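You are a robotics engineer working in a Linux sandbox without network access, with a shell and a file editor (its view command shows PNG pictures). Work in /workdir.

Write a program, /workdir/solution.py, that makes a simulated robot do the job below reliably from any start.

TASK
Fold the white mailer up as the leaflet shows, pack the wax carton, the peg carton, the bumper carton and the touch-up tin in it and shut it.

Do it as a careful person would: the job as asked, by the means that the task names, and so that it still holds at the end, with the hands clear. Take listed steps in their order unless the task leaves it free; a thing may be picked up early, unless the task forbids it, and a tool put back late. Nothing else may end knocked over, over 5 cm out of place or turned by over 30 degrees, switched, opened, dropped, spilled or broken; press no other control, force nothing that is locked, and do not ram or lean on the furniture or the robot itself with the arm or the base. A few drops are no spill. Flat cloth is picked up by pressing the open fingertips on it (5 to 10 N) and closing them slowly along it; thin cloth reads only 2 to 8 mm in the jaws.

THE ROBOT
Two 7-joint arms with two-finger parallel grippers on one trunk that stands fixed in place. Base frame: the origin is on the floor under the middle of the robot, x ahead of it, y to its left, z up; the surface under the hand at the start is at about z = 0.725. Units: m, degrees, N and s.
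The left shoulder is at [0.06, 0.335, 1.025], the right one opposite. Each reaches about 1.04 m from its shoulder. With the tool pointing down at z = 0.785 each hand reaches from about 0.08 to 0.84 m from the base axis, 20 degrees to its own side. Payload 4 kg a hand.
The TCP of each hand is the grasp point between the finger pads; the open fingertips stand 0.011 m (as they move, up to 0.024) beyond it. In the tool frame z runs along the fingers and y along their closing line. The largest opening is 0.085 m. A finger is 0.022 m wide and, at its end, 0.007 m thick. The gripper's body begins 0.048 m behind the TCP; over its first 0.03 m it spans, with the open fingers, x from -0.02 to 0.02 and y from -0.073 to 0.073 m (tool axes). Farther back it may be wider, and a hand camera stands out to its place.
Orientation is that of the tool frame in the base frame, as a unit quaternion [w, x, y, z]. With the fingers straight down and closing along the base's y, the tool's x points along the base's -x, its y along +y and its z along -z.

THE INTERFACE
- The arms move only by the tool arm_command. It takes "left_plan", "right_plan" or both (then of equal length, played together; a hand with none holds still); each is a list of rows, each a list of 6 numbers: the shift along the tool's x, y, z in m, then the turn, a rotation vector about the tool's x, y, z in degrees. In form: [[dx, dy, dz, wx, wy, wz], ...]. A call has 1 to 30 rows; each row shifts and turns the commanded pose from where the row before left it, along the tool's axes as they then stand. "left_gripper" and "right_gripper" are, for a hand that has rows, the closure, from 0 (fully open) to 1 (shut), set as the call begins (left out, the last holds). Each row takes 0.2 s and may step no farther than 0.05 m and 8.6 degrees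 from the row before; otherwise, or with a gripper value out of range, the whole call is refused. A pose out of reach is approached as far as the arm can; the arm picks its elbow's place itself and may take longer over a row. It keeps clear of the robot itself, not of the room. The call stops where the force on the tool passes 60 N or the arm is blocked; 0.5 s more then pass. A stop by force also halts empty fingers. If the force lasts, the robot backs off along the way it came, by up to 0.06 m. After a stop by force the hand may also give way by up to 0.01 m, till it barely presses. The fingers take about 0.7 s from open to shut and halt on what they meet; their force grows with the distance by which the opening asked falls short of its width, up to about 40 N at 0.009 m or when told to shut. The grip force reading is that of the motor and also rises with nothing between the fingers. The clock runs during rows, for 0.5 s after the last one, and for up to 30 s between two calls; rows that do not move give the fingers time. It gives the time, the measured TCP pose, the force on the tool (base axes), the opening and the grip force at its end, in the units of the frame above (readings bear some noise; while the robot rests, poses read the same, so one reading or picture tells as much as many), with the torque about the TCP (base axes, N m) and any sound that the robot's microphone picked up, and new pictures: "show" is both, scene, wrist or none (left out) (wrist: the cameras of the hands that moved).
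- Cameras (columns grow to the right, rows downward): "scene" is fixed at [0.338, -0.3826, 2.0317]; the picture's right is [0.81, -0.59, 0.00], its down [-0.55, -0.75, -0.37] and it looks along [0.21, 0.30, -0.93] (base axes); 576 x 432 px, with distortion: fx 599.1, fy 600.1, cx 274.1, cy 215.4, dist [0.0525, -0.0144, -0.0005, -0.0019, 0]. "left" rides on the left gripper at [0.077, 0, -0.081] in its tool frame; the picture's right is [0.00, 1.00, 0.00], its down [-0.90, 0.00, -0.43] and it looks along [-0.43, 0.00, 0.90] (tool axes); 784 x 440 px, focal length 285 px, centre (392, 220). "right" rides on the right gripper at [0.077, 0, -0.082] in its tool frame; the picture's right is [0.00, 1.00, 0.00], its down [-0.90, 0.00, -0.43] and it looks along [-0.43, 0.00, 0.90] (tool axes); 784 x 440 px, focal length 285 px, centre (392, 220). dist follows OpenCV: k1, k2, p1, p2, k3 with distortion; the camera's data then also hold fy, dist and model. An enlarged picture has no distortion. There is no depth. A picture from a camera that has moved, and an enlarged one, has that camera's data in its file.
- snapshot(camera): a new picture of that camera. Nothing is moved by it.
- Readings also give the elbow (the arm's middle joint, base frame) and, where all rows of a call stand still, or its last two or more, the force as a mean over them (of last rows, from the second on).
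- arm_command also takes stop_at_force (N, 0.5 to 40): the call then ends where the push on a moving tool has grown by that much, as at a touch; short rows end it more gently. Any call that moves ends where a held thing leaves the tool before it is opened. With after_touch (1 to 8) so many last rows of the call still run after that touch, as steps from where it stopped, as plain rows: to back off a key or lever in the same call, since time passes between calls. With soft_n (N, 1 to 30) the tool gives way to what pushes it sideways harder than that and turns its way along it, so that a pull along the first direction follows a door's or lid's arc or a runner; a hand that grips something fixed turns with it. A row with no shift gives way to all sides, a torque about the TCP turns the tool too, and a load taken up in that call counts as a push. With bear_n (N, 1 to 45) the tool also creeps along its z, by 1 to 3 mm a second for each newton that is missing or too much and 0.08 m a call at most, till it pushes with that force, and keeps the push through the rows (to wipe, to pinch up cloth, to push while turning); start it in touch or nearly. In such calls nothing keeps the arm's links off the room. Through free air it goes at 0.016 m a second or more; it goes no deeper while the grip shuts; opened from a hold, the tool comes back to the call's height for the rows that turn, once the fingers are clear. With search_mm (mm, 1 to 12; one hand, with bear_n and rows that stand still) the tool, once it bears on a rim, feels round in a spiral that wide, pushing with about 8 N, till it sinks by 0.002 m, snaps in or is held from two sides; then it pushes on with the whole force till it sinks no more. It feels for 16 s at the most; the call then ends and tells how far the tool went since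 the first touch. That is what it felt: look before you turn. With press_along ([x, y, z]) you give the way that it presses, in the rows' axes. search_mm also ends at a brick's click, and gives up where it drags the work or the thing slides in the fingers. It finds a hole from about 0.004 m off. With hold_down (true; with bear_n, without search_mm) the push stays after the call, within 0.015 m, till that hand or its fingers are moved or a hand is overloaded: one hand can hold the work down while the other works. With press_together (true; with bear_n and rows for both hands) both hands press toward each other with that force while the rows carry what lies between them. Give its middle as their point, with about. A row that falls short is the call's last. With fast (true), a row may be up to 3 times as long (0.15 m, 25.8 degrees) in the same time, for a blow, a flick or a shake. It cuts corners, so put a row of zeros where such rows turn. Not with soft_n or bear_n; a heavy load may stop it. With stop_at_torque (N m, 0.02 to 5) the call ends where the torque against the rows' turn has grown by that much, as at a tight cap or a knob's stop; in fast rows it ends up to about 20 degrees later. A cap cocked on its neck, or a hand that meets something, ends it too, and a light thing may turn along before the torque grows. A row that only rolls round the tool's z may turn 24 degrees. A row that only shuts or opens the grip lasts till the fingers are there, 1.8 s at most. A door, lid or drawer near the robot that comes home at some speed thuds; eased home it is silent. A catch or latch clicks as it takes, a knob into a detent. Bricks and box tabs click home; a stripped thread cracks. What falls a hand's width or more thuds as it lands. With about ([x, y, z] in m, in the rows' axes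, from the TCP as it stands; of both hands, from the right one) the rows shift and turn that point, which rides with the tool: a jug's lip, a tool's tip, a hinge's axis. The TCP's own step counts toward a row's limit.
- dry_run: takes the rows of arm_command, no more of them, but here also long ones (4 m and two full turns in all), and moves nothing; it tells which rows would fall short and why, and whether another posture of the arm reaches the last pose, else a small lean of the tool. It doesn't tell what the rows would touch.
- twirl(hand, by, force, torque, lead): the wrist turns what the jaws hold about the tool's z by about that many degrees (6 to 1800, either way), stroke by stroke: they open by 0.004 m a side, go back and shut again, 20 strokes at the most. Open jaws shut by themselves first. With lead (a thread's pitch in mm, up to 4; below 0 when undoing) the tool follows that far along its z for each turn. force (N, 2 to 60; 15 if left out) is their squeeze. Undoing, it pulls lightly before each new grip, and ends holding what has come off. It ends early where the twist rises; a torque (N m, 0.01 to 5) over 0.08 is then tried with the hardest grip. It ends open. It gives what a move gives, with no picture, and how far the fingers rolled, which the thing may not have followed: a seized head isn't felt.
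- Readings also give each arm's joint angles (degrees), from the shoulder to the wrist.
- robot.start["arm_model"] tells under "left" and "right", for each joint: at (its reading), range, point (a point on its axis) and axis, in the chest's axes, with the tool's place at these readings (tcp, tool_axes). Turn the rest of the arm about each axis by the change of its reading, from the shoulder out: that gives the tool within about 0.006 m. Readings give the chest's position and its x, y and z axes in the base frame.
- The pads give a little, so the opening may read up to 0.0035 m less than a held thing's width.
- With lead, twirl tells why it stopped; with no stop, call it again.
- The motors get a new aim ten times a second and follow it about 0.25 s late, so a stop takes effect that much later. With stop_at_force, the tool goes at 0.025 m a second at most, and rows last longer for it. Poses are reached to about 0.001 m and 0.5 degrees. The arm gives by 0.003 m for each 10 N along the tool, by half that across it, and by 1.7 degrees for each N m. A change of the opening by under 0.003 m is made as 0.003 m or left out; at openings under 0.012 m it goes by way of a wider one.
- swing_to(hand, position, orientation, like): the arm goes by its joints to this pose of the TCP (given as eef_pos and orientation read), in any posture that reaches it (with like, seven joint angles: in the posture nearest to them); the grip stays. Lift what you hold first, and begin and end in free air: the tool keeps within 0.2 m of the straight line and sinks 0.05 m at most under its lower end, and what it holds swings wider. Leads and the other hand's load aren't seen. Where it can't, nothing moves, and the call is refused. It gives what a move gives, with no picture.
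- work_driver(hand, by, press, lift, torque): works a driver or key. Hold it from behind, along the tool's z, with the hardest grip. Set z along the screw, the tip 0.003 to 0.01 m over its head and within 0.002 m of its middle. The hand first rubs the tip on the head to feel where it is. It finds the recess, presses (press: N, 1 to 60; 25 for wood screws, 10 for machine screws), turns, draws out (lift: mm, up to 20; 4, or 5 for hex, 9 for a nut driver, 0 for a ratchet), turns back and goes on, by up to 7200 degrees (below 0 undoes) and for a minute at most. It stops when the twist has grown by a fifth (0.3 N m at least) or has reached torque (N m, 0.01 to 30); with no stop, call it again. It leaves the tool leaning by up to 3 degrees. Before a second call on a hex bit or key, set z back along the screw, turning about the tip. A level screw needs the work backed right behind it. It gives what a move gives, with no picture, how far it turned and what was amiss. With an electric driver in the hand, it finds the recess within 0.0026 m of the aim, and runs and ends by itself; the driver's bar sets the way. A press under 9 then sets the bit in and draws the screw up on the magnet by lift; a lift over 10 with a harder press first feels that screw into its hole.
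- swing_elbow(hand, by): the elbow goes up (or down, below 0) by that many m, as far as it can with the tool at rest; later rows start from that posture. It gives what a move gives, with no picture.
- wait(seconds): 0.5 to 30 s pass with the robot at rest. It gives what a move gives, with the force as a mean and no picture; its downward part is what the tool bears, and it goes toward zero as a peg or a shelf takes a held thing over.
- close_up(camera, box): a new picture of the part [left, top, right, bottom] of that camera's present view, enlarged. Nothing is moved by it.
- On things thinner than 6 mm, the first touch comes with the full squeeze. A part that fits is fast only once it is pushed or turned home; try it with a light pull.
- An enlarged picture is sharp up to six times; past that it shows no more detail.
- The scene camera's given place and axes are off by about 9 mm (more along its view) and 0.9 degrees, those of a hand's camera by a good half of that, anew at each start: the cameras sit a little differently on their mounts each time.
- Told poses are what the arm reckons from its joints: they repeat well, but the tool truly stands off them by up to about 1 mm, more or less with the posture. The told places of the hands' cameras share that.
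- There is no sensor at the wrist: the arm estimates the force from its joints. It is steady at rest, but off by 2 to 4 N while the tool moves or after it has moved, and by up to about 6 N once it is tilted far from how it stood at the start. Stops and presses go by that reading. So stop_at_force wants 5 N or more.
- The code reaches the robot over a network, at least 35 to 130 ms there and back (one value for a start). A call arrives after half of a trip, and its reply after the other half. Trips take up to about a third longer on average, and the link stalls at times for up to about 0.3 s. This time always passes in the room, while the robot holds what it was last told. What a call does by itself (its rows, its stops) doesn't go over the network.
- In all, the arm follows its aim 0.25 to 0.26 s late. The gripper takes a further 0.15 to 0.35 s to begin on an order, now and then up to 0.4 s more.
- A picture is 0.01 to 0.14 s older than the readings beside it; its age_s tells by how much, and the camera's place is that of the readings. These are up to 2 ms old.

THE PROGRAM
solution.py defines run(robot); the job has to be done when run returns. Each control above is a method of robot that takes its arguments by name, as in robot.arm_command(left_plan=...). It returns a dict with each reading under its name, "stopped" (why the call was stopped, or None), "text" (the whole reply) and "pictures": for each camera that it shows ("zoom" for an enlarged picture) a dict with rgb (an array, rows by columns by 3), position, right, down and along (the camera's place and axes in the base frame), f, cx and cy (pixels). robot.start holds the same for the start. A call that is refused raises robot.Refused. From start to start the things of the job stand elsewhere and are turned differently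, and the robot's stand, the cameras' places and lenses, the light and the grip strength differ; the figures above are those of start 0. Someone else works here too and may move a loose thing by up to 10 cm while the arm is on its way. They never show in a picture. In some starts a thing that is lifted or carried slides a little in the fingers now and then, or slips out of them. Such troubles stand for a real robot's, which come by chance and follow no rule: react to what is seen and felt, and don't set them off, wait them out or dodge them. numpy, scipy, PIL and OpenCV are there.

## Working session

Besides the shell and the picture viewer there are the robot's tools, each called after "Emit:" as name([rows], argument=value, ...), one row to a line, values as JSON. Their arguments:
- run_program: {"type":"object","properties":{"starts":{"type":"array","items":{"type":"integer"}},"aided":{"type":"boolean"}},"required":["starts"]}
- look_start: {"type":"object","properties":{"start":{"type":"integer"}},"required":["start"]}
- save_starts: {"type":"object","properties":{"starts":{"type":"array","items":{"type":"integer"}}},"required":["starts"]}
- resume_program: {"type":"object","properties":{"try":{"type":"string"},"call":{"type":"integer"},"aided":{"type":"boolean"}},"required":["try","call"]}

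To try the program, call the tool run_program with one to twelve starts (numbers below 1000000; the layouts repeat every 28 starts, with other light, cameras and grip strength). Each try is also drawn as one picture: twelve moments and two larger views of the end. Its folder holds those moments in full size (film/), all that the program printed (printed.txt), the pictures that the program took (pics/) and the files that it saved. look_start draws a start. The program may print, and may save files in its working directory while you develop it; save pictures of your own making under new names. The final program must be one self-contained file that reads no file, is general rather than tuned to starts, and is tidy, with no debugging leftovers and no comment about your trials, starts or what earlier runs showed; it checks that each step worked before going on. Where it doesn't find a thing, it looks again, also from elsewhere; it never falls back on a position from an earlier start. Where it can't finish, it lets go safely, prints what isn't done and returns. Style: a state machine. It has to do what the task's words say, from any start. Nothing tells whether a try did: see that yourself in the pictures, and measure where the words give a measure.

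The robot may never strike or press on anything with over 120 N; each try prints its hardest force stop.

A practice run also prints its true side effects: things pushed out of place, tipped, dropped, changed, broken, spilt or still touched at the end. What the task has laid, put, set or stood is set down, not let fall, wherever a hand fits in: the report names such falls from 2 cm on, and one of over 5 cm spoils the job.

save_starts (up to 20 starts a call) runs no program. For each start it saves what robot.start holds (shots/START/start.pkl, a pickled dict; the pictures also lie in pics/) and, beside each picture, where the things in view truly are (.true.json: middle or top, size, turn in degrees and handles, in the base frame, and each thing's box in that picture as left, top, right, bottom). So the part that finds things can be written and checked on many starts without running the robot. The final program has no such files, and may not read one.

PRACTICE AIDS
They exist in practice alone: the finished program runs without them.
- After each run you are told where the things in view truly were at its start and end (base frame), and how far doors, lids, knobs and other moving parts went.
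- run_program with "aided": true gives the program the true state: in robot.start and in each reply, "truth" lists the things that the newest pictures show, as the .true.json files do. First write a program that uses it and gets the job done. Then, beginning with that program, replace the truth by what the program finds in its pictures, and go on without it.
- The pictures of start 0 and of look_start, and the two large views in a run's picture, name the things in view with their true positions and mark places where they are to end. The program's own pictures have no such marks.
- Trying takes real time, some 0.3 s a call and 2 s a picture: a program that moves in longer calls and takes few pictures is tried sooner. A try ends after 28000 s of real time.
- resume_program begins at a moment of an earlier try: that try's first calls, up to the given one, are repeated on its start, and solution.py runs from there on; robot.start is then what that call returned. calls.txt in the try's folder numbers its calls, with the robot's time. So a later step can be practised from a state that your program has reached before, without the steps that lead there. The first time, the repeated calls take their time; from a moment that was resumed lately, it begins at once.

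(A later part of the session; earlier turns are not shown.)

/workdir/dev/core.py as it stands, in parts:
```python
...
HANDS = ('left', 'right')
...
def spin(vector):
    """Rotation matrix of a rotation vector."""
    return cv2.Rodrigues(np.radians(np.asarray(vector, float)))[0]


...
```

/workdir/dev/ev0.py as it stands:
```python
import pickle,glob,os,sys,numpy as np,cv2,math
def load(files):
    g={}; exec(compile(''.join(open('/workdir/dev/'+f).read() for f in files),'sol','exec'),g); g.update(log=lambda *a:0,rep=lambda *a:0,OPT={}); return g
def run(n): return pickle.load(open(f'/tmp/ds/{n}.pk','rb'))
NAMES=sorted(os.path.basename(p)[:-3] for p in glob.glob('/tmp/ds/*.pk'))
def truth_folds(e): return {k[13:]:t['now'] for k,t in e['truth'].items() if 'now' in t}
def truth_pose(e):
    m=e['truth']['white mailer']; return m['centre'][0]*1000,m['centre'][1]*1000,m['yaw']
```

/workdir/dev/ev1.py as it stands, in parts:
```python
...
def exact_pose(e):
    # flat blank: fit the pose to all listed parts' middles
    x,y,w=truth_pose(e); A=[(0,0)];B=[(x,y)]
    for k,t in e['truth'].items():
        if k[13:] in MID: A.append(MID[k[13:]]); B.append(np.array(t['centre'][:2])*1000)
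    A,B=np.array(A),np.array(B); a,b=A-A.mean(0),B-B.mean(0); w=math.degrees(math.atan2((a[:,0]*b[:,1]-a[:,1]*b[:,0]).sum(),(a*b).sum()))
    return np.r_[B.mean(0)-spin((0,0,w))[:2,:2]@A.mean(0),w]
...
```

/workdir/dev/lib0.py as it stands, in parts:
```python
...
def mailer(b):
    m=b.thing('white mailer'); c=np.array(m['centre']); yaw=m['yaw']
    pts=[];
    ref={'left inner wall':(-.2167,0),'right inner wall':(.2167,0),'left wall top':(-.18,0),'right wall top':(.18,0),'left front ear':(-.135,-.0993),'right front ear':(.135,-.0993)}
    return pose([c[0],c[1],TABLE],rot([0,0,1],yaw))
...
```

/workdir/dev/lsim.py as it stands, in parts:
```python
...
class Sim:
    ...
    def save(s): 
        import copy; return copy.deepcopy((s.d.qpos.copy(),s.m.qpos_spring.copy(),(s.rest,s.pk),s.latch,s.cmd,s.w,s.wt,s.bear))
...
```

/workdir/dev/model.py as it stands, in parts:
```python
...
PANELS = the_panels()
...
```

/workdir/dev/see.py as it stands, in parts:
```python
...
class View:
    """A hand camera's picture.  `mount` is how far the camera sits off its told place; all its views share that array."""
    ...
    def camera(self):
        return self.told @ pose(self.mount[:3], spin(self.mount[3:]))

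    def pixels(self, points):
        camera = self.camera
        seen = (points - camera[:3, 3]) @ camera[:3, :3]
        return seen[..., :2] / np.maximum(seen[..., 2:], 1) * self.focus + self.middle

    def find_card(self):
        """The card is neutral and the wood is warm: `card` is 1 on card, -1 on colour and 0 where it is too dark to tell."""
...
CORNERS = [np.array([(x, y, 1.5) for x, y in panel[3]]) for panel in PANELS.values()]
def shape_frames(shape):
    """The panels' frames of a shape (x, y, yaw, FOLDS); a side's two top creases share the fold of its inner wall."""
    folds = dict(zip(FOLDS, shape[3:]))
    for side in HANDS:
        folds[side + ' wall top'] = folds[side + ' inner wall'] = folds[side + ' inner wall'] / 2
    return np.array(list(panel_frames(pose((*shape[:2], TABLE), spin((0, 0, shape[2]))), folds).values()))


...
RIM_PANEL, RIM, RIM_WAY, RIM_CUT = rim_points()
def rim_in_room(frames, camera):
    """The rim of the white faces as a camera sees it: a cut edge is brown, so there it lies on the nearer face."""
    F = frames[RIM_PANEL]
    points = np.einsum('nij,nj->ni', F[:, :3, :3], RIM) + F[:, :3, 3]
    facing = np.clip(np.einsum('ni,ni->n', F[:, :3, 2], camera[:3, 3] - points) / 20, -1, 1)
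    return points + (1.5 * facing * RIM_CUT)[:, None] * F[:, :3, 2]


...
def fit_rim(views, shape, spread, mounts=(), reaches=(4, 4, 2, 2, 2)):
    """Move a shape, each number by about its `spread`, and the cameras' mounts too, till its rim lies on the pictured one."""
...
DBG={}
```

```bash
cd /workdir/dev; cat job.py aided.py dbg.py dat.py res.py r.py last.sh show.sh mont.py
```

```text
# ---------------------------------------------------------------- the job

class Job:
    """A state machine: each state looks, does one step if it is still needed, and names the state that follows."""

    def __init__(self, robot):
        self.arms = Arms(robot)
        self.eyes = Eyes(self.arms)
        self.items = the_items()
        self.packed = []
        self.tries = collections.Counter()

    @property
    def M(self):
        return self.eyes.frame

    def attempt(self, what, most=3):
        self.tries[what] += 1; log('==', what, self.tries[what])
        if self.tries[what] > most:
            raise GiveUp(what)

    def run(self):
        state = self.survey
        if 'start' in OPT: state = getattr(self, OPT['start']); self.eyes.items = self.items; self.eyes.folds.update(OPT.get('folds', {})); self.eyes.look()
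        while state:
            try:
                state = state()
            except Trouble as trouble:
                log('!! TROUBLE', trouble)
                self.attempt('trouble', 4)
                self.withdraw()
                self.eyes.look()

    def withdraw(self):
        arms = self.arms
        now = {hand: arms.pose(hand) for hand in HANDS}
        arms.follow({hand: [T] for hand, T in now.items()}, step=8)
        arms.follow({hand: [T] for hand, T in now.items()}, widths={hand: max(42, arms.width(hand) + 8) for hand in HANDS}, rest=3)
        arms.follow({hand: [backed(T, 60), raised(backed(T, 60), max(0, 900 - T[2, 3]))] for hand, T in now.items()}, step=20)

    def survey(self):
        self.attempt('survey')
        self.eyes.survey(self.items)
        return self.clear_way

    def take(self, item, height):
        """Look at an item from close by, grip it and lift it; gives the hand and its grip."""
        arms = self.arms
        for _ in range(4):
            hand, grip, seen = HAND_OF[item.side], choose_grip(item), item.frame
            arms.travel({hand: raised(seen @ item_grip(*grip), 80)}, widths={hand: min(grip[0] + 28, 84)})
            self.eyes.find(item, hand)
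            if max(offset(seen, item.frame)) < 8:
                break
        else:
            raise Trouble(f'the {item.name} does not keep its place')
        T = item.frame @ item_grip(*grip)
        arms.move(hand, raised(T, 35), step=20, rest=1)
        self.eyes.find(item, hand); log('   low', offset(seen, item.frame))
        arms.move(hand, T, step=5, rest=1, stop_at_force=8)
        arms.move(hand, T, width=grip[0] - 5, rest=4); rep(f'grip {grip}')
        arms.move(hand, raised(T, 10), raised(T, height), step=15); rep('up')
        self.check_held(item, hand, grip)
        return hand, grip

    def check_held(self, item, hand, grip):
        if self.arms.width(hand) < grip[0] - 4.5:
            raise Trouble(f'the {item.name} is not in the fingers')

    def park(self, item):
        self.attempt('park ' + item.name, 4)
        hand, grip = self.take(item, 45)
        held = item_grip(*grip)
        place = pose(parking_place(item, self.items, self.M))
        place = min((place @ pose(R=spin((0, 0, turn))) for turn in range(0, 360, 90) if reaches(hand, raised(place @ pose(R=spin((0, 0, turn))) @ held, 45))),
                    key=lambda F: abs(F[1, 0]) * 1000 * (not item.round) + abs(Arms.tilt_and_yaw(hand, F @ held)[3]))
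        self.arms.travel({hand: raised(place @ held, 45)})
        self.check_held(item, hand, grip)
        set_down(self.arms, hand, place @ held, grip[0])
        self.arms.move(hand, raised(place @ held, 110))
        item.frame = place

    def clear_way(self):
        for item in sorted(self.items, key=lambda item: -abs(item.frame[1, 3])):
            if in_the_way(item.frame[:3, 3], item.radius, self.M) or not easy(item):
                self.park(item)
                return self.clear_way
        return self.square_up

    def square_up(self):
        distance, angle = offset(self.M, WORK)
        if distance < 8 and angle < 2:
            return self.back_wall
        self.attempt('slide the blank', 8)
        slide_blank(self.arms, self.M)
        self.eyes.look()
        return self.clear_way

    def back_wall(self):
        folds = self.eyes.folds
        if folds['back wall'] > 65:
            return self.front_wall
        if folds['right lid wing'] < 25:
            self.attempt('lift wing')
            lift_wing(self.arms, self.M)
        else:
            self.attempt('raise the back wall', 1)
            raise_back(self.arms, self.M, folds['right lid wing'])
        self.eyes.look()
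        return self.back_wall

    def front_wall(self):
        if self.eyes.folds['front wall'] > 65:
            return self.ears
        self.attempt('raise the front wall')
        raise_front(self.arms, self.M)
        self.eyes.look()
        return self.front_wall

    def ears(self):
        for side in (1, -1):
            ends = [end for end, name in ((1, 'back'), (-1, 'front')) if self.eyes.folds[f'{HAND_OF[side]} {name} ear'] < 65]
            if ends:
                self.attempt(f'fold the {HAND_OF[side]} ears', 2)
                fold_ears(self.arms, self.M, side, ends)
                self.eyes.look()
                return self.ears
        return self.lift_sides

    def lift_sides(self):
        for side in (1, -1):
            if self.eyes.folds[HAND_OF[side] + ' outer wall'] < 25:
                self.attempt(f'lift the {HAND_OF[side]} side')
                lift_side(self.arms, self.M, side)
                self.eyes.look()
                return self.lift_sides
        draw_upright(self.arms, self.M, -1, 90 - self.eyes.folds['front wall'], 3)
        leave_wall(self.arms, 'right')
        self.eyes.look()
        return self.roll_sides

    def roll_sides(self):
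        folds = self.eyes.folds
        for side in (-1, 1):
            if folds[HAND_OF[side] + ' wall top'] + folds[HAND_OF[side] + ' inner wall'] < 170:
                self.attempt(f'roll the {HAND_OF[side]} side in', 1)
                if side < 0:
                    roll_left(self.arms, self.M, 90 - folds['back wall'])
                else:
                    roll_right(self.arms, self.M)
                self.eyes.look()
                return self.roll_sides
        return self.pack

    def pack(self):
        item = next((item for item in self.items if not self.eyes.inside(item)), None)
        if item is None:
            return self.wings
        self.attempt('pack the ' + item.name, 4)
        arms, M = self.arms, self.M
        gate = lambda R: pose(apply(M, (item.side * 300, -30, 125)), R)
        arms.travel({HAND_OF[item.side]: gate((item.frame @ item_grip(*choose_grip(item)))[:3, :3])})
        hand, grip = self.take(item, 45)
        P = M @ pose((*item.place, 3), spin((0, 0, -90))) @ item_grip(grip[0], 0, grip[2], 0)
        arms.travel({hand: raised(gate(P[:3, :3]), -55)})
        arms.move(hand, gate(P[:3, :3]), raised(P, 95))
        self.check_held(item, hand, grip)
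        set_down(arms, hand, P, grip[0])
        if item.slide:
            slide_aside(arms, hand, M, item)
        arms.move(hand, shifted(arms.aim[hand], M[:3, :3] @ (0, -10, 110)), step=25)
        self.eyes.look()
        return self.pack

    def wings(self):
        folds = self.eyes.folds
        for side in (-1, 1):
            if folds[HAND_OF[side] + ' lid wing'] < 88:
                self.attempt(f'fold the {HAND_OF[side]} wing', 2)
                fold_wing(self.arms, self.M, side, folds['lid'], 182)
                self.eyes.look()
                return self.wings
        return self.tuck

    def tuck(self):
        if self.eyes.folds['tuck flap'] > 40:
            return self.lid
        self.attempt('fold the tuck flap', 2)
        bend_tuck(self.arms, self.M, self.eyes.folds['lid'])
        self.eyes.look()
        return self.tuck

    def lid(self):
        if self.eyes.folds['lid'] > 86:
            return None
        self.attempt('shut the lid', 1)
        shut_lid(self.arms, self.M, self.eyes.folds['lid'])
        self.eyes.look()
        return self.lid


def run(robot):
    try:
        Job(robot).run()
    except GiveUp as what:
        print('not done:', what)
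    except Exception:
        import traceback; log(traceback.format_exc()[-700:])


def viewpoint(camera, target, azimuth):
    """Tool pose whose camera stands at `camera`, on the side `azimuth` of the hand, and sees `target` clear of the fingers."""
    return placed(axes(np.subtract(target, camera), heading(azimuth)) @ spin((0, 11, 0)), camera, (77, 0, -81))


class Eyes:
    def __init__(self, arms):
        self.arms, self.folds, self.things = arms, collections.defaultdict(float), {}; self.fresh = set(); self.pics = {}

    def shoot(self, goals, tag):
        self.arms.travel(goals, rest=1, widths={hand: OPEN for hand in goals})
        for hand in goals: self.note(self.arms.robot.snapshot(camera=hand), tag)

    def note(self, r, tag):
        for t in r['truth']:
            was = self.things.get(t['name'], t)
            if 'now' not in t and 'centre' in t and np.linalg.norm(np.subtract(was['centre'], t['centre'])) > .008: log('   moved', t['name'], t['centre'], t['yaw'])
            self.things[t['name']] = t
            if 'now' in t: self.folds[t['name'][13:]] = t['now']; self.fresh.add(t['name'][13:])
        if thing(r, 'white mailer'): self.frame = true_frame(r)
        self.pics.update(r['pictures']); record(tag, r)

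    def place(self, item):
        k = self.things[item.name]; F = pose((k['centre'][0] * 1000, k['centre'][1] * 1000, TABLE), spin((0, 0, k['yaw'])))
        item.frame = F if item.frame is None else pose(F[:3, 3], item.frame[:3, :3]) if item.round else min((F, F @ pose(R=spin((0, 0, 180)))), key=lambda G: offset(G, item.frame)[1])

    def survey(self, items):
        arms = self.arms; self.items = items
        arms.unwind()
        for camera, target, azimuth in (((380, 200, 1250), (620, 100, 725), 180), ((600, 130, 1150), (600, 30, 725), -90), ((700, 170, 1130), (600, 30, 725), 0)):
            self.shoot({hand: viewpoint(np.multiply(camera, (1, g, 1)), np.multiply(target, (1, g, 1)), azimuth * g) for hand, g in (('left', 1), ('right', -1))}, 'survey')
        self.look()
        for item in items: self.place(item)

    def look(self):
        self.fresh = set(); self.note(self.arms.robot.snapshot(camera='scene'), 'after')
        self.shoot({HAND_OF[side]: WORK @ viewpoint((side * 250, -40, 400), (0, 30, 60), 90 + 90 * side) for side in (-1, 1)}, 'side')
        self.shoot({HAND_OF[side]: WORK @ viewpoint((side * 150, -160, 440), (0, 30, 70), -90) for side in (-1, 1)}, 'look')
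        report(self)
        if len(self.fresh) < 16: log('   stale', *[short(n) for n in PANELS if n not in self.fresh and n != 'base'])
        for item in self.items:
            if item.name in self.things: self.place(item)

    def find(self, item, hand):
        self.note(self.arms.robot.snapshot(camera=hand), 'find ' + item.name); self.place(item)

    def inside(self, item):
        x, y, _ = apply(np.linalg.inv(self.frame), item.frame[:3, 3])
        return abs(x) < 100 and abs(y) < 65

LOG=open('log.txt','w'); DATA=open('data.pk','wb'); OPT={}; WAS={}; STATE={}
import pickle, json
np.set_printoptions(precision=1, suppress=True, linewidth=160)
def log(*a): print(*a,file=LOG,flush=True)
def short(n): return ''.join(w[0] for w in n.replace('white mailer ','').split()).upper()
def thing(r,n): return next((t for t in r.get('truth',[]) if t['name']==n),None)
def true_frame(r):
    m=thing(r,'white mailer'); return pose((m['centre'][0]*1000,m['centre'][1]*1000,TABLE),spin((0,0,m['yaw'])))
def record(tag,r):
    a=STATE['arms']
    for k,p in r['pictures'].items(): pickle.dump(dict(tag=tag,camera=k,t=r.get('t',a.reading['t']),truth=r.get('truth'),pic={x:v for x,v in p.items() if x!='rgb'},sum=int(p['rgb'].astype(int).sum()),tool={h:a.pose(h) for h in HANDS},width={h:a.width(h) for h in HANDS}),DATA); DATA.flush()
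def report(eyes):
    M=eyes.frame; WAS.update(ch:={k:v for k,v in eyes.folds.items() if abs(v-WAS.get(k,0))>.9})
    log('%.0f'%STATE['arms'].reading['t'],'LOOK %.1f %.1f %.1f'%(*M[:2,3],math.degrees(math.atan2(M[1,0],M[0,0]))),' '.join(f"{short(k)}={v:.0f}" for k,v in ch.items()))
def rep(tag):
    a=STATE['arms']; R=spin((0,0,90)); o=[]
    for h in HANDS:
        lag=(R@(a.aim[h]-a.pose(h))[:3,3]).round().astype(int).tolist(); F=R@a.force(h)
        if a.pose(h)[2,3]<1000: o.append(f"{h[0]}:w{a.width(h):.1f}"+(f"/{a.reading[h+'_finger_force']:.0f}" if a.reading[h+'_finger_force']>3 else '')+(f" d{lag}" if max(map(abs,lag))>2 else '')+(f" F{F.round().astype(int).tolist()}" if np.linalg.norm(F)>6 else ''))
    if OPT.get('watch') and re.search(OPT['watch'],tag):
        r=a.robot._r.snapshot(camera='scene'); m=thing(r,'white mailer')
        ch={t['name'][13:]:t['now'] for t in r['truth'] if 'now' in t and abs(t['now']-WAS.get(t['name'][13:],0))>1.5}; WAS.update(ch)
        o.append('|| '+(f"{m['centre'][0]*1e3:.0f} {m['centre'][1]*1e3:.0f} {m['centre'][2]*1e3-726:.0f} {m['yaw']:.0f} " if m else '')+' '.join(f"{short(k)}={v:.0f}" for k,v in ch.items()))
    log('  %.0f'%a.reading['t'],tag,'|',*[x.replace(', ',',') for x in o],a.heard); a.heard=''
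AIMS=open('aims.txt','w'); RESUME={}
_follow,_init=Arms.follow,Arms.__init__
def _f(self,*a,**k):
    _follow(self,*a,**k); print(json.dumps([self.reading['t'],{h:T.round(6).tolist() for h,T in self.aim.items()}]),file=AIMS,flush=True)
def _i(self,robot):
    _init(self,robot); self.aim.update({h:np.array(T) for h,T in RESUME.items()}); STATE['arms']=self
Arms.follow,Arms.__init__=_f,_i
TRACE=open('trace.txt','w')
class Spy:
    def __init__(s,robot): s._r=robot; s.n=0
    def __getattr__(s,k):
        f=getattr(s._r,k)
        if k in('start','Refused'): return f
        def g(**a):
            r=f(**a); s.n+=1
            if 'left_joint angles' in r:
                extra=[l for l in r['text'].split('\n') if not re.match(r'(left_|right_|t:|chest)',l)]
                print(s.n,r['t'],k[:5],*[h[0]+str(np.round(r[h+'_joint angles']).astype(int).tolist()).replace(' ','') for h in HANDS if h+'_plan' in a or k!='arm_command'],*extra,file=TRACE,flush=True)
            return r
        return g
def _i2(self,robot):
    _i(self,Spy(robot))
Arms.__init__=_i2
import pickle,glob,json,numpy as np,cv2,os
def recs(d,pics=True):
    R=[];f=open(d+'/data.pk','rb')
    while True:
        try: R.append(pickle.load(f))
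        except EOFError: break
    if pics:
        S={}
        for p in glob.glob(d+'/pics/*.png'):
            im=cv2.imread(p); S[int(im.astype(int).sum())]=(p,im[:,:,::-1].copy())
        for r in R: r['file'],r['pic']['rgb']=S.get(r['sum'],(None,None))
    return R
"""res.py RUN CALL -> r.py with the aims at that call"""
import sys,json,glob
d='/workdir/runs/'+sys.argv[1]; n=int(sys.argv[2])
t=[float(l.split()[1]) for l in open(d+'/calls.txt') if l.split()[0]==str(n)][0]
A=[json.loads(l) for l in open(d+'/aims.txt')]; a=[x for x in A if x[0]<=t+.06][-1]
open('/workdir/dev/r.py','w').write(f'RESUME={a[1]}\nOPT.update({sys.argv[3] if len(sys.argv)>3 else ""})\n'); print(d,t,a[0])
RESUME={'left': [[-0.99863, 0.032221, -0.041241, 659.319576], [0.052336, 0.614818, -0.786931, 144.465527], [-0.0, -0.788011, -0.615661, 752.607587], [0.0, 0.0, 0.0, 1.0]], 'right': [[0.047432, 0.99863, 0.022118, 490.03191], [0.905066, -0.052336, 0.422039, -222.340853], [0.422618, -0.0, -0.906308, 738.152453], [0.0, 0.0, 0.0, 1.0]]}
OPT.update()
#!/bin/bash
ls -d /workdir/runs/* | sort -V | tail -1
#!/bin/bash
# show.sh [N last zooms] [cols] [scale]
cd /workdir/dev; d=$(./last.sh); echo $d; cat $d/log.txt; rm -f /tmp/a.png; python3 mont.py ${2:-4} ${3:-0.5} $(ls $d/pics/*_zoom.png | tail -${1:-12}) 2>/dev/null
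import sys,glob
from PIL import Image, ImageDraw
def mont(files,out,cols=3,scale=1):
    ims=[Image.open(f).convert('RGB') for f in files]
    w=max(i.size[0] for i in ims); h=max(i.size[1] for i in ims)
    rows=(len(ims)+cols-1)//cols
    W=Image.new('RGB',(w*cols,h*rows))
    for k,(i,f) in enumerate(zip(ims,files)):
        ImageDraw.Draw(i).text((3,3),f.split('/')[-1],fill=(255,0,0))
        W.paste(i,((k%cols)*w,(k//cols)*h))
    if scale!=1: W=W.resize((int(W.size[0]*scale),int(W.size[1]*scale)),Image.LANCZOS)
    W.save(out)
if __name__=='__main__':
    mont(sys.argv[3:],'/tmp/a.png',int(sys.argv[1]),float(sys.argv[2]))
```

```bash
cd /workdir/dev; ls /tmp/ds; python3 - <<'E'
from ev0 import *
E=run('047_start34')
for i,e in enumerate(E):
    f=truth_folds(e)
    print(i,e['tag'],'%.0f'%e['t'],len(e['pics']),[p['view'][0]+p['hand'][0] for p in e['pics']])
ims=[p['rgb'] for p in E[0]['pics']+E[1]['pics']]
cv2.imwrite('/tmp/a.png',np.vstack([np.hstack(ims[i:i+2]) for i in range(0,10,2)])[...,::-1])
E
```

```text
039_start22.pk
041_start12.pk
041_start3.pk
041_start8.pk
044_start31.pk
044_start40.pk
044_start8.pk
045_start31.pk
045_start33.pk
045_start47.pk
047_start34.pk
047_start36.pk
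047_start48.pk
047_start55.pk
0 survey 5 6 ['sl', 'sr', 'sl', 'sr', 'sl', 'sr']
1 look 12 4 ['sl', 'sr', 'll', 'lr']
2 find wax carton 23 1 ['fl']
3 find wax carton 25 1 ['fl']
4 look 39 4 ['sl', 'sr', 'll', 'lr']
5 find wax carton 49 1 ['fl']
6 find wax carton 51 1 ['fl']
7 find peg carton 68 1 ['fl']
8 find peg carton 70 1 ['fl']
9 look 99 4 ['sl', 'sr', 'll', 'lr']
10 look 117 4 ['sl', 'sr', 'll', 'lr']
11 look 135 4 ['sl', 'sr', 'll', 'lr']
12 look 166 4 ['sl', 'sr', 'll', 'lr']
13 look 214 4 ['sl', 'sr', 'll', 'lr']
14 look 259 4 ['sl', 'sr', 'll', 'lr']
15 look 303 4 ['sl', 'sr', 'll', 'lr']
16 look 347 4 ['sl', 'sr', 'll', 'lr']
17 look 380 4 ['sl', 'sr', 'll', 'lr']
18 look 412 4 ['sl', 'sr', 'll', 'lr']
19 look 434 4 ['sl', 'sr', 'll', 'lr']
20 look 505 4 ['sl', 'sr', 'll', 'lr']
21 look 570 4 ['sl', 'sr', 'll', 'lr']
22 find wax carton 582 1 ['fl']
23 find wax carton 583 1 ['fl']
24 look 605 4 ['sl', 'sr', 'll', 'lr']
25 find peg carton 617 1 ['fl']
26 find peg carton 618 1 ['fl']
27 look 643 4 ['sl', 'sr', 'll', 'lr']
28 find bumper carton 655 1 ['fr']
29 find bumper carton 657 1 ['fr']
30 look 678 4 ['sl', 'sr', 'll', 'lr']
31 find touch-up tin 690 1 ['fr']
32 find touch-up tin 691 1 ['fr']
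33 look 709 4 ['sl', 'sr', 'll', 'lr']
34 look 762 4 ['sl', 'sr', 'll', 'lr']
35 look 817 4 ['sl', 'sr', 'll', 'lr']
36 look 863 4 ['sl', 'sr', 'll', 'lr']
37 look 920 4 ['sl', 'sr', 'll', 'lr']
```

View /tmp/a.png

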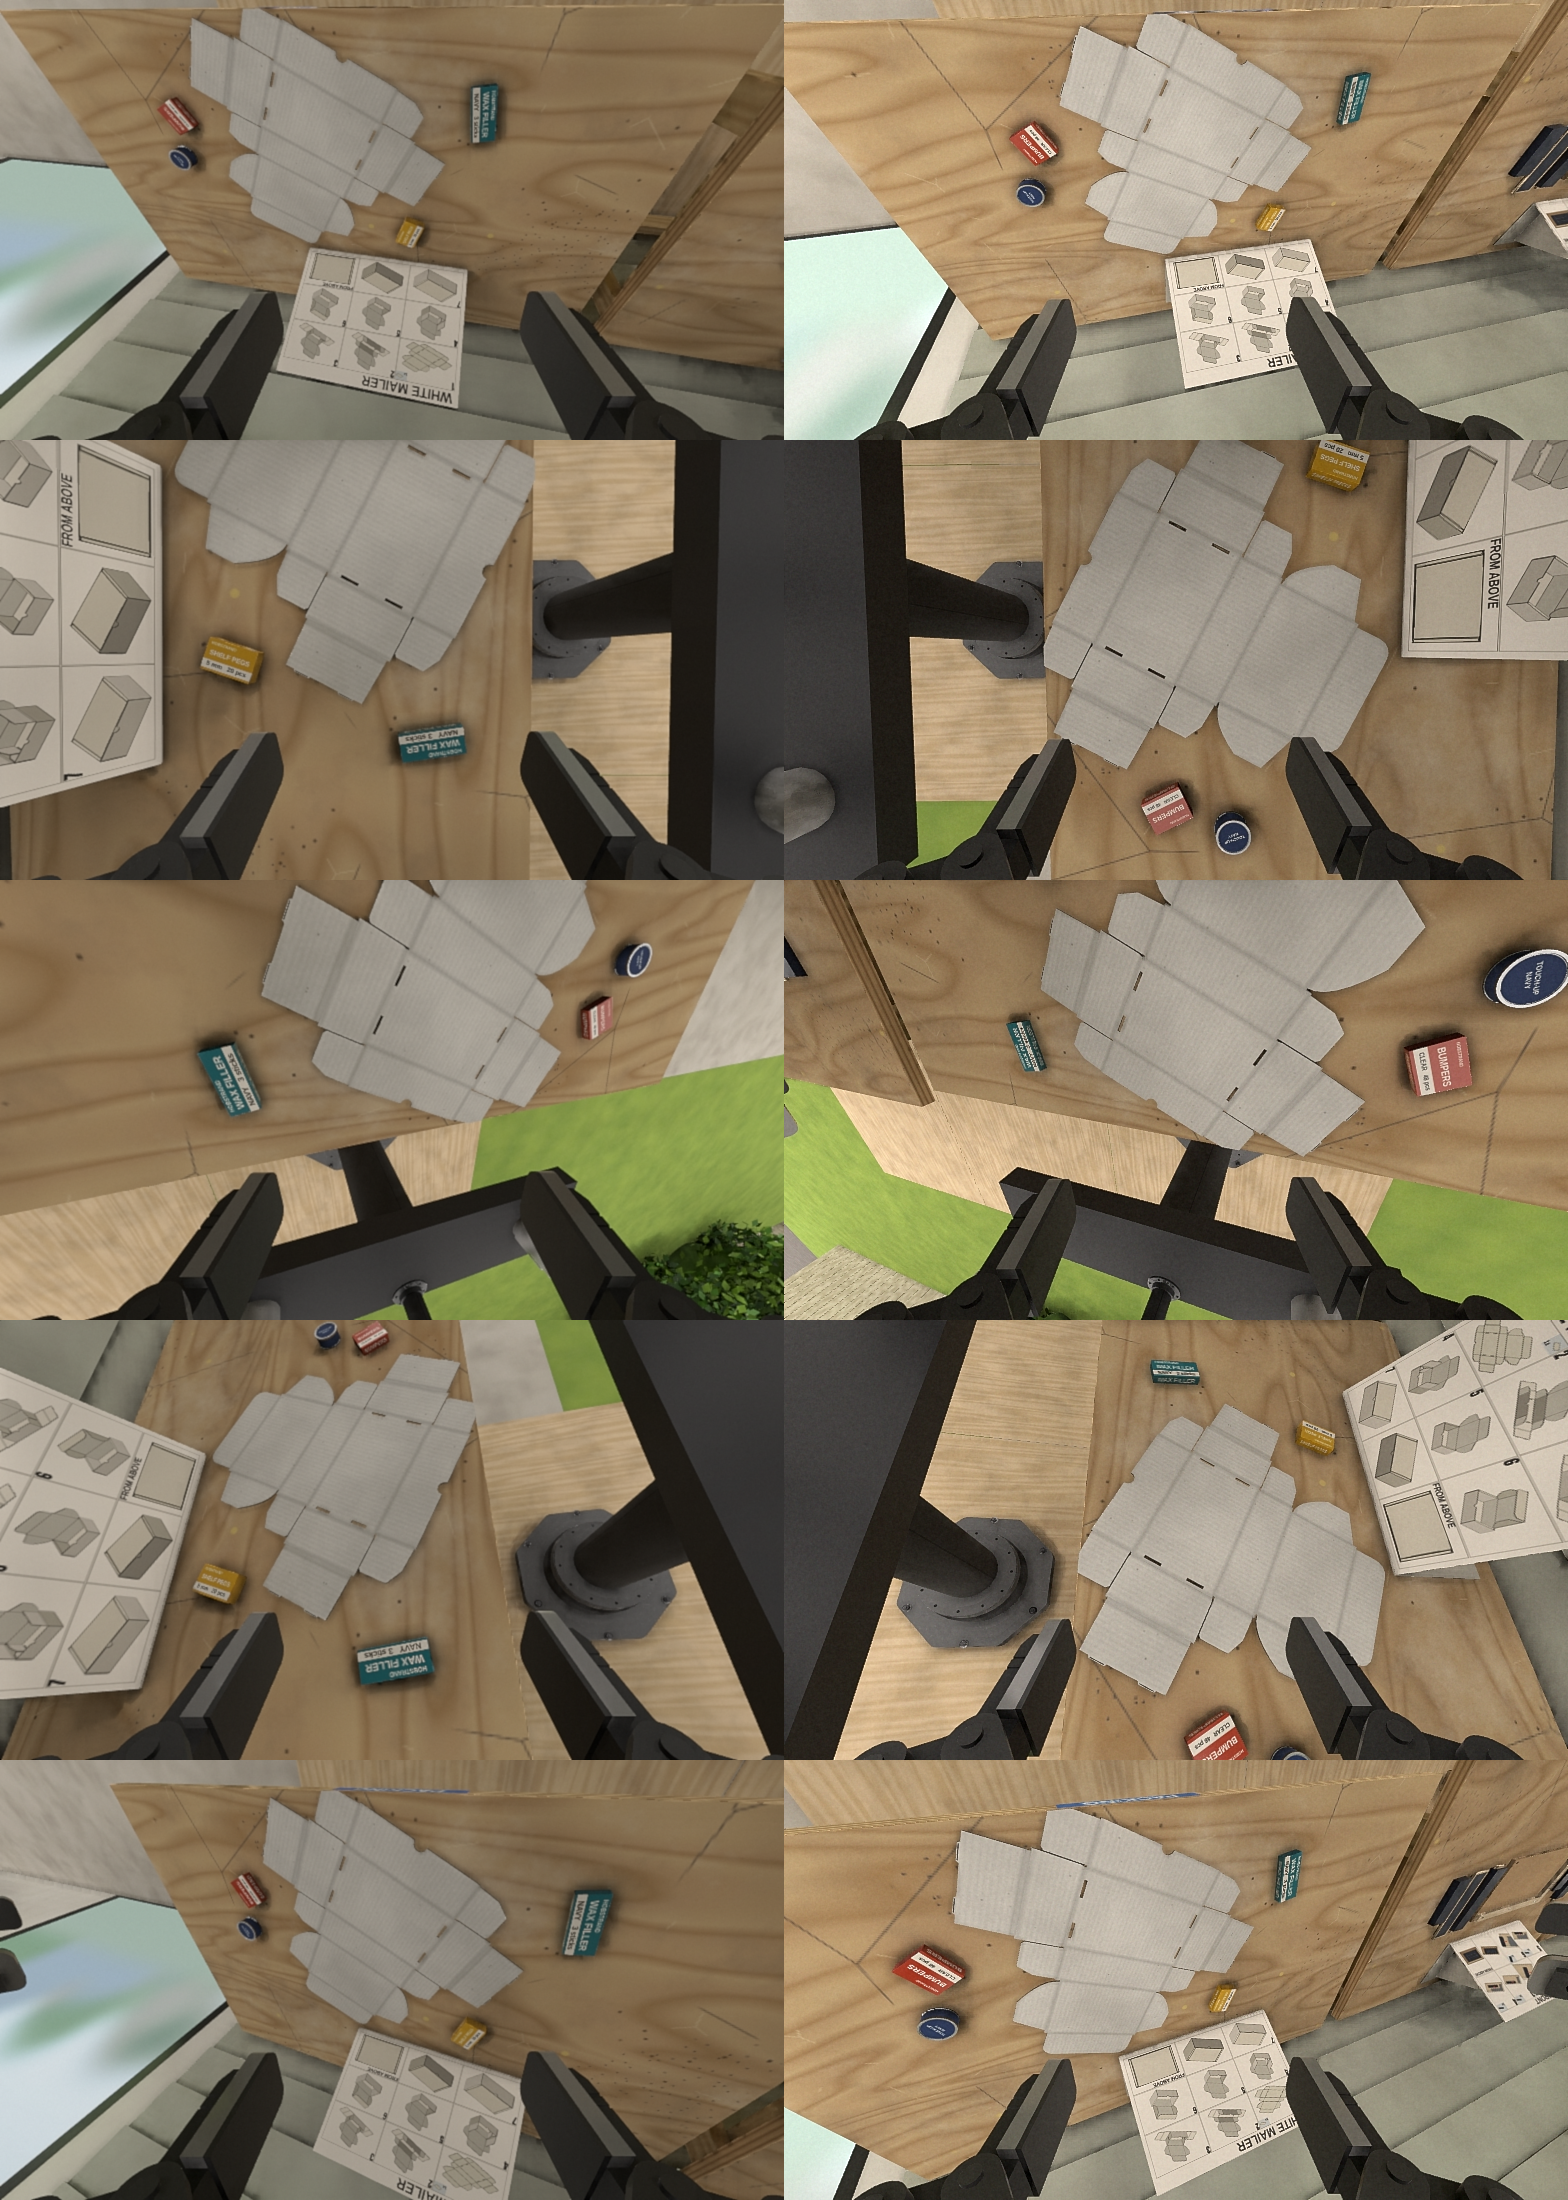

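```bash
cd /workdir/dev; cat > ev2.py <<'E'
from ev1 import *
RES=[]
for n in NAMES[1:]:
    E=run(n); t0=time.time(); mounts={h:np.zeros(6) for h in HANDS}
    pics=E[0]['pics']+E[1]['pics']
    V=[View(p,mounts[p['hand']]).find_card() for p in pics]
    T=exact_pose(E[0]); s=np.r_[T+(3,-3,1),np.zeros(14)]
    sp=np.r_[30,30,10,np.zeros(14)]
    s,q=fit_rim(V,s,sp,list(mounts.values()),(14,12,8,6,4,2,2,2))
    d=s[:3]-T
    print(n,len(V),'fine %.1f %.1f %.2f q%.2f rms%.2f mean%.2f n%d'%(*d,q,DBG['miss'].std(),DBG['miss'].mean(),len(DBG['miss'])),*mounts.values(),(np.array(truth_pose(E[0]))-T).round(2))
    k=0
    for v,(f,o,p,_) in zip(V,DBG['rims']):
        pts=rim_in_room(shape_frames(s),v.camera)[f]; m=DBG['miss'][k:k+f.sum()]; k+=f.sum()
        outw=np.cross(RIM_WAY[f],(0,0,1))@spin((0,0,s[2])).T
        gain=((v.pixels(pts+outw)-v.pixels(pts))*o).sum(1)
        look=pts-v.camera[:3,3]; slope=(look*outw).sum(1)/-look[:,2]
        RES.append(np.c_[np.flatnonzero(f),m,gain,slope,np.full(len(m),NAMES.index(n))])
RES=np.vstack(RES); np.save('/tmp/res.npy',RES)
for lo,hi in zip(np.arange(-1.2,1.2,.2),np.arange(-1,1.4,.2)):
    k=(RES[:,3]>lo)&(RES[:,3]<=hi); print('slope %.1f n%d miss px %.2f mm %.2f sd %.2f'%(lo+.1,k.sum(),np.median(RES[k,1]),np.median(RES[k,1]/RES[k,2]),RES[k,1].std()))
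E
python3 ev2.py
```

```text
041_start12 10 fine -0.1 -0.3 -0.08 q0.86 rms0.56 mean-0.01 n2712 [-0.3  2.  -3.2  0.1  0.1  0.1] [ -9.4   4.9 -10.7  -0.    0.1   0.4] [-0.1 -0.3 -0.3]
041_start3 10 fine -1.5 -0.3 -0.02 q0.89 rms0.59 mean0.04 n2785 [ 0.5 -2.3  5.6  0.5 -0.3 -0.4] [ 0.2 -1.9  5.4 -0.2 -0.2  0.1] [ 0.2  0.2 -0.2]
041_start8 10 fine -0.0 0.8 0.04 q0.87 rms0.57 mean0.01 n2777 [ 2.9 -4.7 -3.3  0.2  0.6 -0.8] [-5.5 -4.2 -4.3 -0.1  0.  -0.2] [ 0.3 -0.  -0.2]
044_start31 8 fine -1.5 2.1 -0.06 q0.88 rms0.60 mean-0.01 n2177 [ 0.3  1.7 -5.5 -0.  -0.3  0.6] [  3.4  -0.5 -11.5   0.3  -0.4   0.7] [ 0.2  0.2 -0.2]
044_start40 8 fine -0.2 0.4 -0.15 q0.85 rms0.57 mean-0.00 n2121 [-2.1  4.1 16.5  0.1 -0.4  0.3] [  6.3   3.  -17.2   0.2  -0.3   0.4] [-0.1 -0.3 -0.3]
044_start8 10 fine 0.0 0.9 0.05 q0.87 rms0.57 mean0.01 n2775 [ 2.3 -4.8 -3.3  0.2  0.7 -0.8] [-5.6 -3.9 -4.2 -0.1  0.  -0.3] [ 0.3 -0.  -0.2]
045_start31 10 fine -1.7 2.0 0.01 q0.89 rms0.56 mean-0.01 n2770 [-0.3  2.3 -5.6  0.  -0.3  0.5] [  3.5   0.2 -11.5   0.3  -0.3   0.6] [ 0.2  0.2 -0.2]
045_start33 10 fine 1.4 0.8 -0.07 q0.84 rms0.60 mean-0.04 n2699 [ 1.  -0.7  2.3  0.3  1.2  0.1] [ 5.3  2.8  0.4 -0.6  0.3 -0.2] [-0.4 -0.2 -0.5]
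045_start47 10 fine 0.5 0.2 -0.14 q0.87 rms0.63 mean-0.01 n2860 [  1.8   6.3 -10.5   0.4   0.1  -0.4] [ 5.2  3.3 -6.1  0.3 -0.1  0.1] [ 0.   0.4 -0.3]
047_start34 10 fine -1.6 0.8 -0.12 q0.88 rms0.63 mean0.02 n2764 [-2.6 -0.7 15.8  0.1 -0.4  0.4] [-2.  -9.8  3.1 -0.6  0.1  0.5] [-0.3 -0.2 -0.2]
047_start36 10 fine 0.6 0.8 -0.13 q0.85 rms0.61 mean0.04 n2738 [ 0.8  3.2 -2.   0.2  0.7  0.4] [-0.6 -2.  -5.4 -0.2 -0.3  0.4] [ 0.3 -0.  -0.2]
047_start48 10 fine -1.0 0.6 -0.10 q0.88 rms0.61 mean0.00 n2815 [ 5.1  1.2  4.7  0.3  0.3 -0.1] [ 1.4 -2.1 -5.5  0.2 -0.2 -0.1] [-0.1  0.4  0.5]
047_start55 10 fine -0.2 -1.2 0.02 q0.82 rms0.66 mean0.05 n2715 [-1.5 -1.5  4.1  0.2  0.4  0.1] [-5.3 -1.5 -3.7  0.3 -0.1  0.3] [-0.1  0.2 -0.3]
slope -1.1 n1 miss px 0.10 mm 0.22 sd 0.00
slope -0.9 n45 miss px 0.39 mm 0.79 sd 0.54
slope -0.7 n373 miss px -0.20 mm -0.44 sd 0.61
slope -0.5 n961 miss px -0.19 mm -0.37 sd 0.60
slope -0.3 n3092 miss px -0.08 mm -0.14 sd 0.61
slope -0.1 n4756 miss px -0.05 mm -0.08 sd 0.70
slope 0.1 n4219 miss px 0.03 mm 0.05 sd 0.68
slope 0.3 n4719 miss px 0.07 mm 0.11 sd 0.65
slope 0.5 n4691 miss px 0.06 mm 0.12 sd 0.58
slope 0.7 n4389 miss px 0.07 mm 0.15 sd 0.56
slope 0.9 n3380 miss px 0.05 mm 0.14 sd 0.50
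slope 1.1 n2613 miss px 0.02 mm 0.05 sd 0.44
```

```bash
cd /workdir/dev; cat > ev3.py <<'E'
from ev1 import *
R=np.load('/tmp/res.npy'); names=list(PANELS)
im=np.full((1000,1100,3),255,np.uint8); P=lambda p:(int(550+p[0]*2),int(690-p[1]*2))
for C in CORNERS: cv2.polylines(im,[np.int32([P(p) for p in C])],1,(200,200,200))
last=None
for i in np.unique(R[:,0]).astype(int):
    k=R[:,0]==i
    if k.sum()<15: continue
    m=-np.median(R[k,1]/R[k,2]); o=np.cross(RIM_WAY[i],(0,0,1))
    cv2.line(im,P(RIM[i]),P(RIM[i]+o*m*10),(0,0,255) if m>0 else (255,0,0),2)
cv2.imwrite('/tmp/a.png',im)
E
python3 ev3.py; python3 - <<'E'
import sys; sys.path.insert(0,'/workdir/dev')
from ev0 import *
E=run('045_start31'); print({k:v for k,v in E[0]['pics'][0].items() if k not in('rgb','tool')}); print(E[0]['truth']['white mailer']); print([ (k,v) for k,v in E[0]['truth'].items() if 'wax' in k or 'front wall' in k])
E
```

```text
{'position': array([0.3803, 0.2008, 1.2501]), 'right': array([ 0.0023,  0.9832, -0.1824]), 'down': array([0.7825, 0.1118, 0.6125]), 'along': array([ 0.6226, -0.144 , -0.7692]), 'f': 284.8, 'cx': 392.0, 'cy': 220.0, 'age_s': 0.112, 'hand': 'left', 'view': 'survey', 'file': '/workdir/runs/045_start31/pics/004_left.png', 'width': 85.3}
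{'name': 'white mailer', 'centre': [0.614, -0.044, 0.726], 'size': [0.216, 0.133, 0.003], 'yaw': -81.0, 'tilt': 0, 'foot_top_z': [0.725, 0.728]}
[('wax carton', {'name': 'wax carton', 'centre': [0.604, 0.351, 0.733], 'size': [0.09, 0.04, 0.017], 'yaw': -59.0, 'tilt': 0, 'foot_top_z': [0.725, 0.742]}), ('white mailer front wall', {'name': 'white mailer front wall', 'centre': [0.515, -0.06, 0.726], 'moves': 'turns', 'axis': [-0.16, 0.99, 0.0], 'pivot': [0.548, -0.055, 0.726], 'now': 0.0, 'shut_open': [90.0, 0.0]})]
```

View /tmp/a.png

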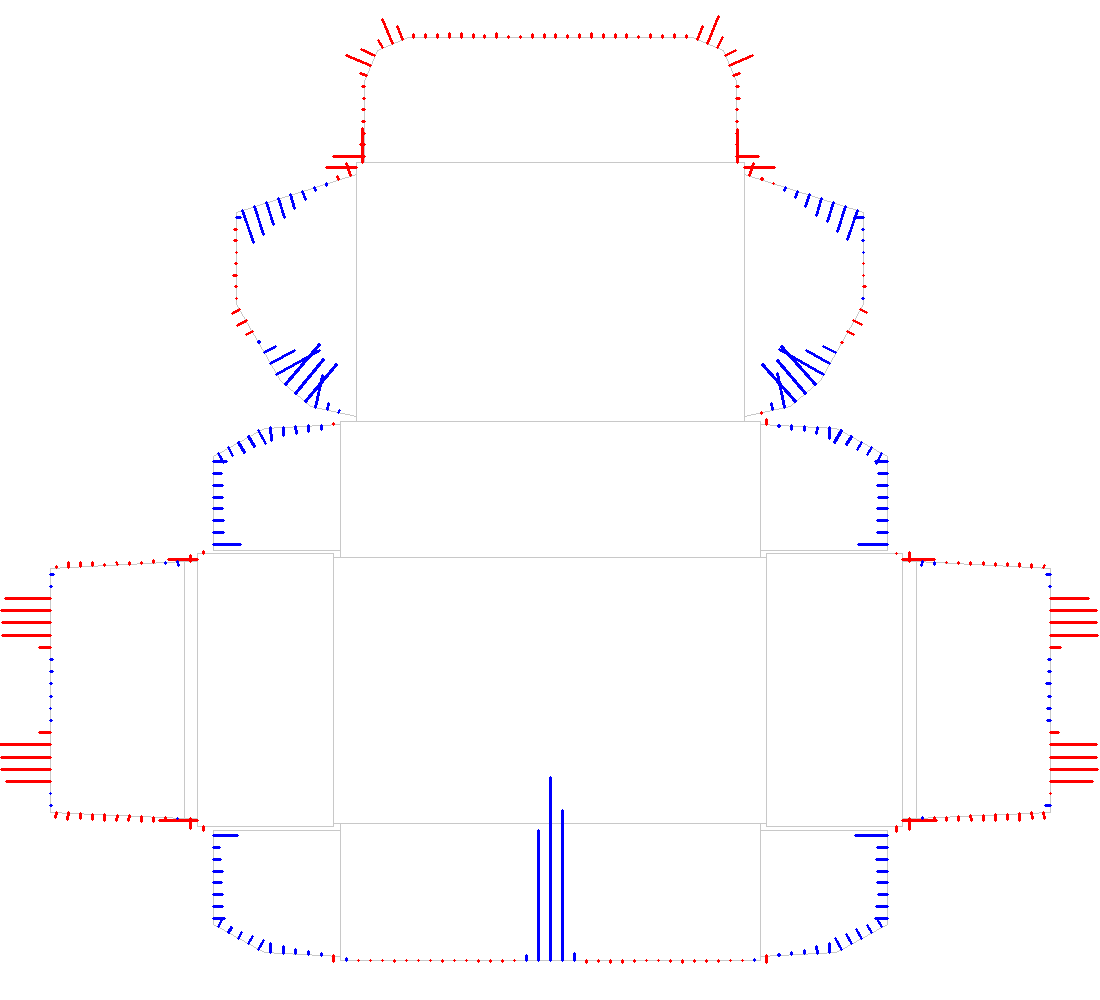

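```bash
cd /workdir/dev; cat > ev3b.py <<'E'
from ev1 import *
R=np.load('/tmp/res.npy'); names=list(PANELS)
for nm in ('right lid wing','right back ear','tuck flap','right inner wall'):
  print(nm)
  for i in np.flatnonzero(RIM_PANEL==names.index(nm)):
    k=R[:,0]==i
    if k.sum()<15 or RIM[i][0]<60: continue
    m=-np.median(R[k,1]/R[k,2]); o=np.cross(RIM_WAY[i],(0,0,1)); print((RIM[i]+o*m)[:2],end='')
  print()
import json
Z=collections.Counter()
for f in glob.glob('/workdir/shots/*/pics/*.true.json')+glob.glob('/workdir/shots/*/*.true.json'):
    J=json.load(open(f)); J=J if isinstance(J,list) else J.get('things',[])
    for t in J:
        if t['name']=='white mailer': Z[tuple(t['foot_top_z']),tuple(t['size'])]+=1
print(Z)
E
python3 ev3b.py
```

```text
right lid wing
[105.6 138.8][111.3 140.4][116.8 143. ][120.9 146. ][126.1 150.1][130.8 154.7][134.4 159. ][138.5 163.8][142.1 168.9][145.8 174. ][149.2 179.3][152.4 184.6][155.4 190.1][156.5 195.9][156.7 201.6][156.6 207.4][156.6 213.1][156.6 218.9][156.6 224.6][156.6 230.4][156.2 236.1][153.2 238.5][147.3 240.6][141.4 242.8][135.5 244.8][129.6 247. ][123.7 249.1][117.8 251.2][111.9 253.3][106.  255.2][100.2 257.7]
right back ear
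[167.1  72.9][168.   78.8][168.   84.7][168.   90.6][168.1  96.4][168.  102.3][168.1 108.2][167.9 114.1][165.7 117.9][160.7 120.8][155.5 123.6][150.4 126.4][145.2 129. ][139.8 130.6][133.5 131.2][127.2 131.6][120.8 132. ][114.5 132.4][108.2 133.1]
tuck flap
[ 94.1 266.9][ 93.  272.7][ 93.  278.5][ 93.1 284.2][ 93.1 290. ][ 93.2 295.8][ 93.1 301.6][ 92.2 307.2][ 90.9 312.7][ 88.1 317.6][ 84.1 321.6][ 79.3 324.6][ 73.8 326.1][ 68.  326.6][ 62.1 326.6]
right inner wall
[186.  -64.1][192.1 -64. ][198.2 -63.7][204.3 -63.4][210.4 -63.2][216.5 -62.9][222.6 -62.7][228.7 -62.3][234.8 -62.1][240.9 -61.7][247.  -61.5][249.8 -58. ][250.  -51.9][252.1 -45.8][252.4 -39.7][252.3 -33.5][252.3 -27.4][250.4 -21.4][249.9 -15.2][249.9  -9.1][249.9  -3.1][249.8   3. ][249.9   9.1][249.9  15.2][250.5  21.4][252.4  27.5][252.3  33.5][252.3  39.6][251.9  45.8][250.   51.9][249.8  58. ][247.   61.3][240.9  61.6][234.8  61.9][228.7  62.2][222.6  62.4][216.5  62.7][210.4  63. ][204.3  63.3][198.2  63.6][192.1  63.8][186.   63.9]
Counter({((0.725, 0.728), (0.216, 0.133, 0.003)): 144})
```

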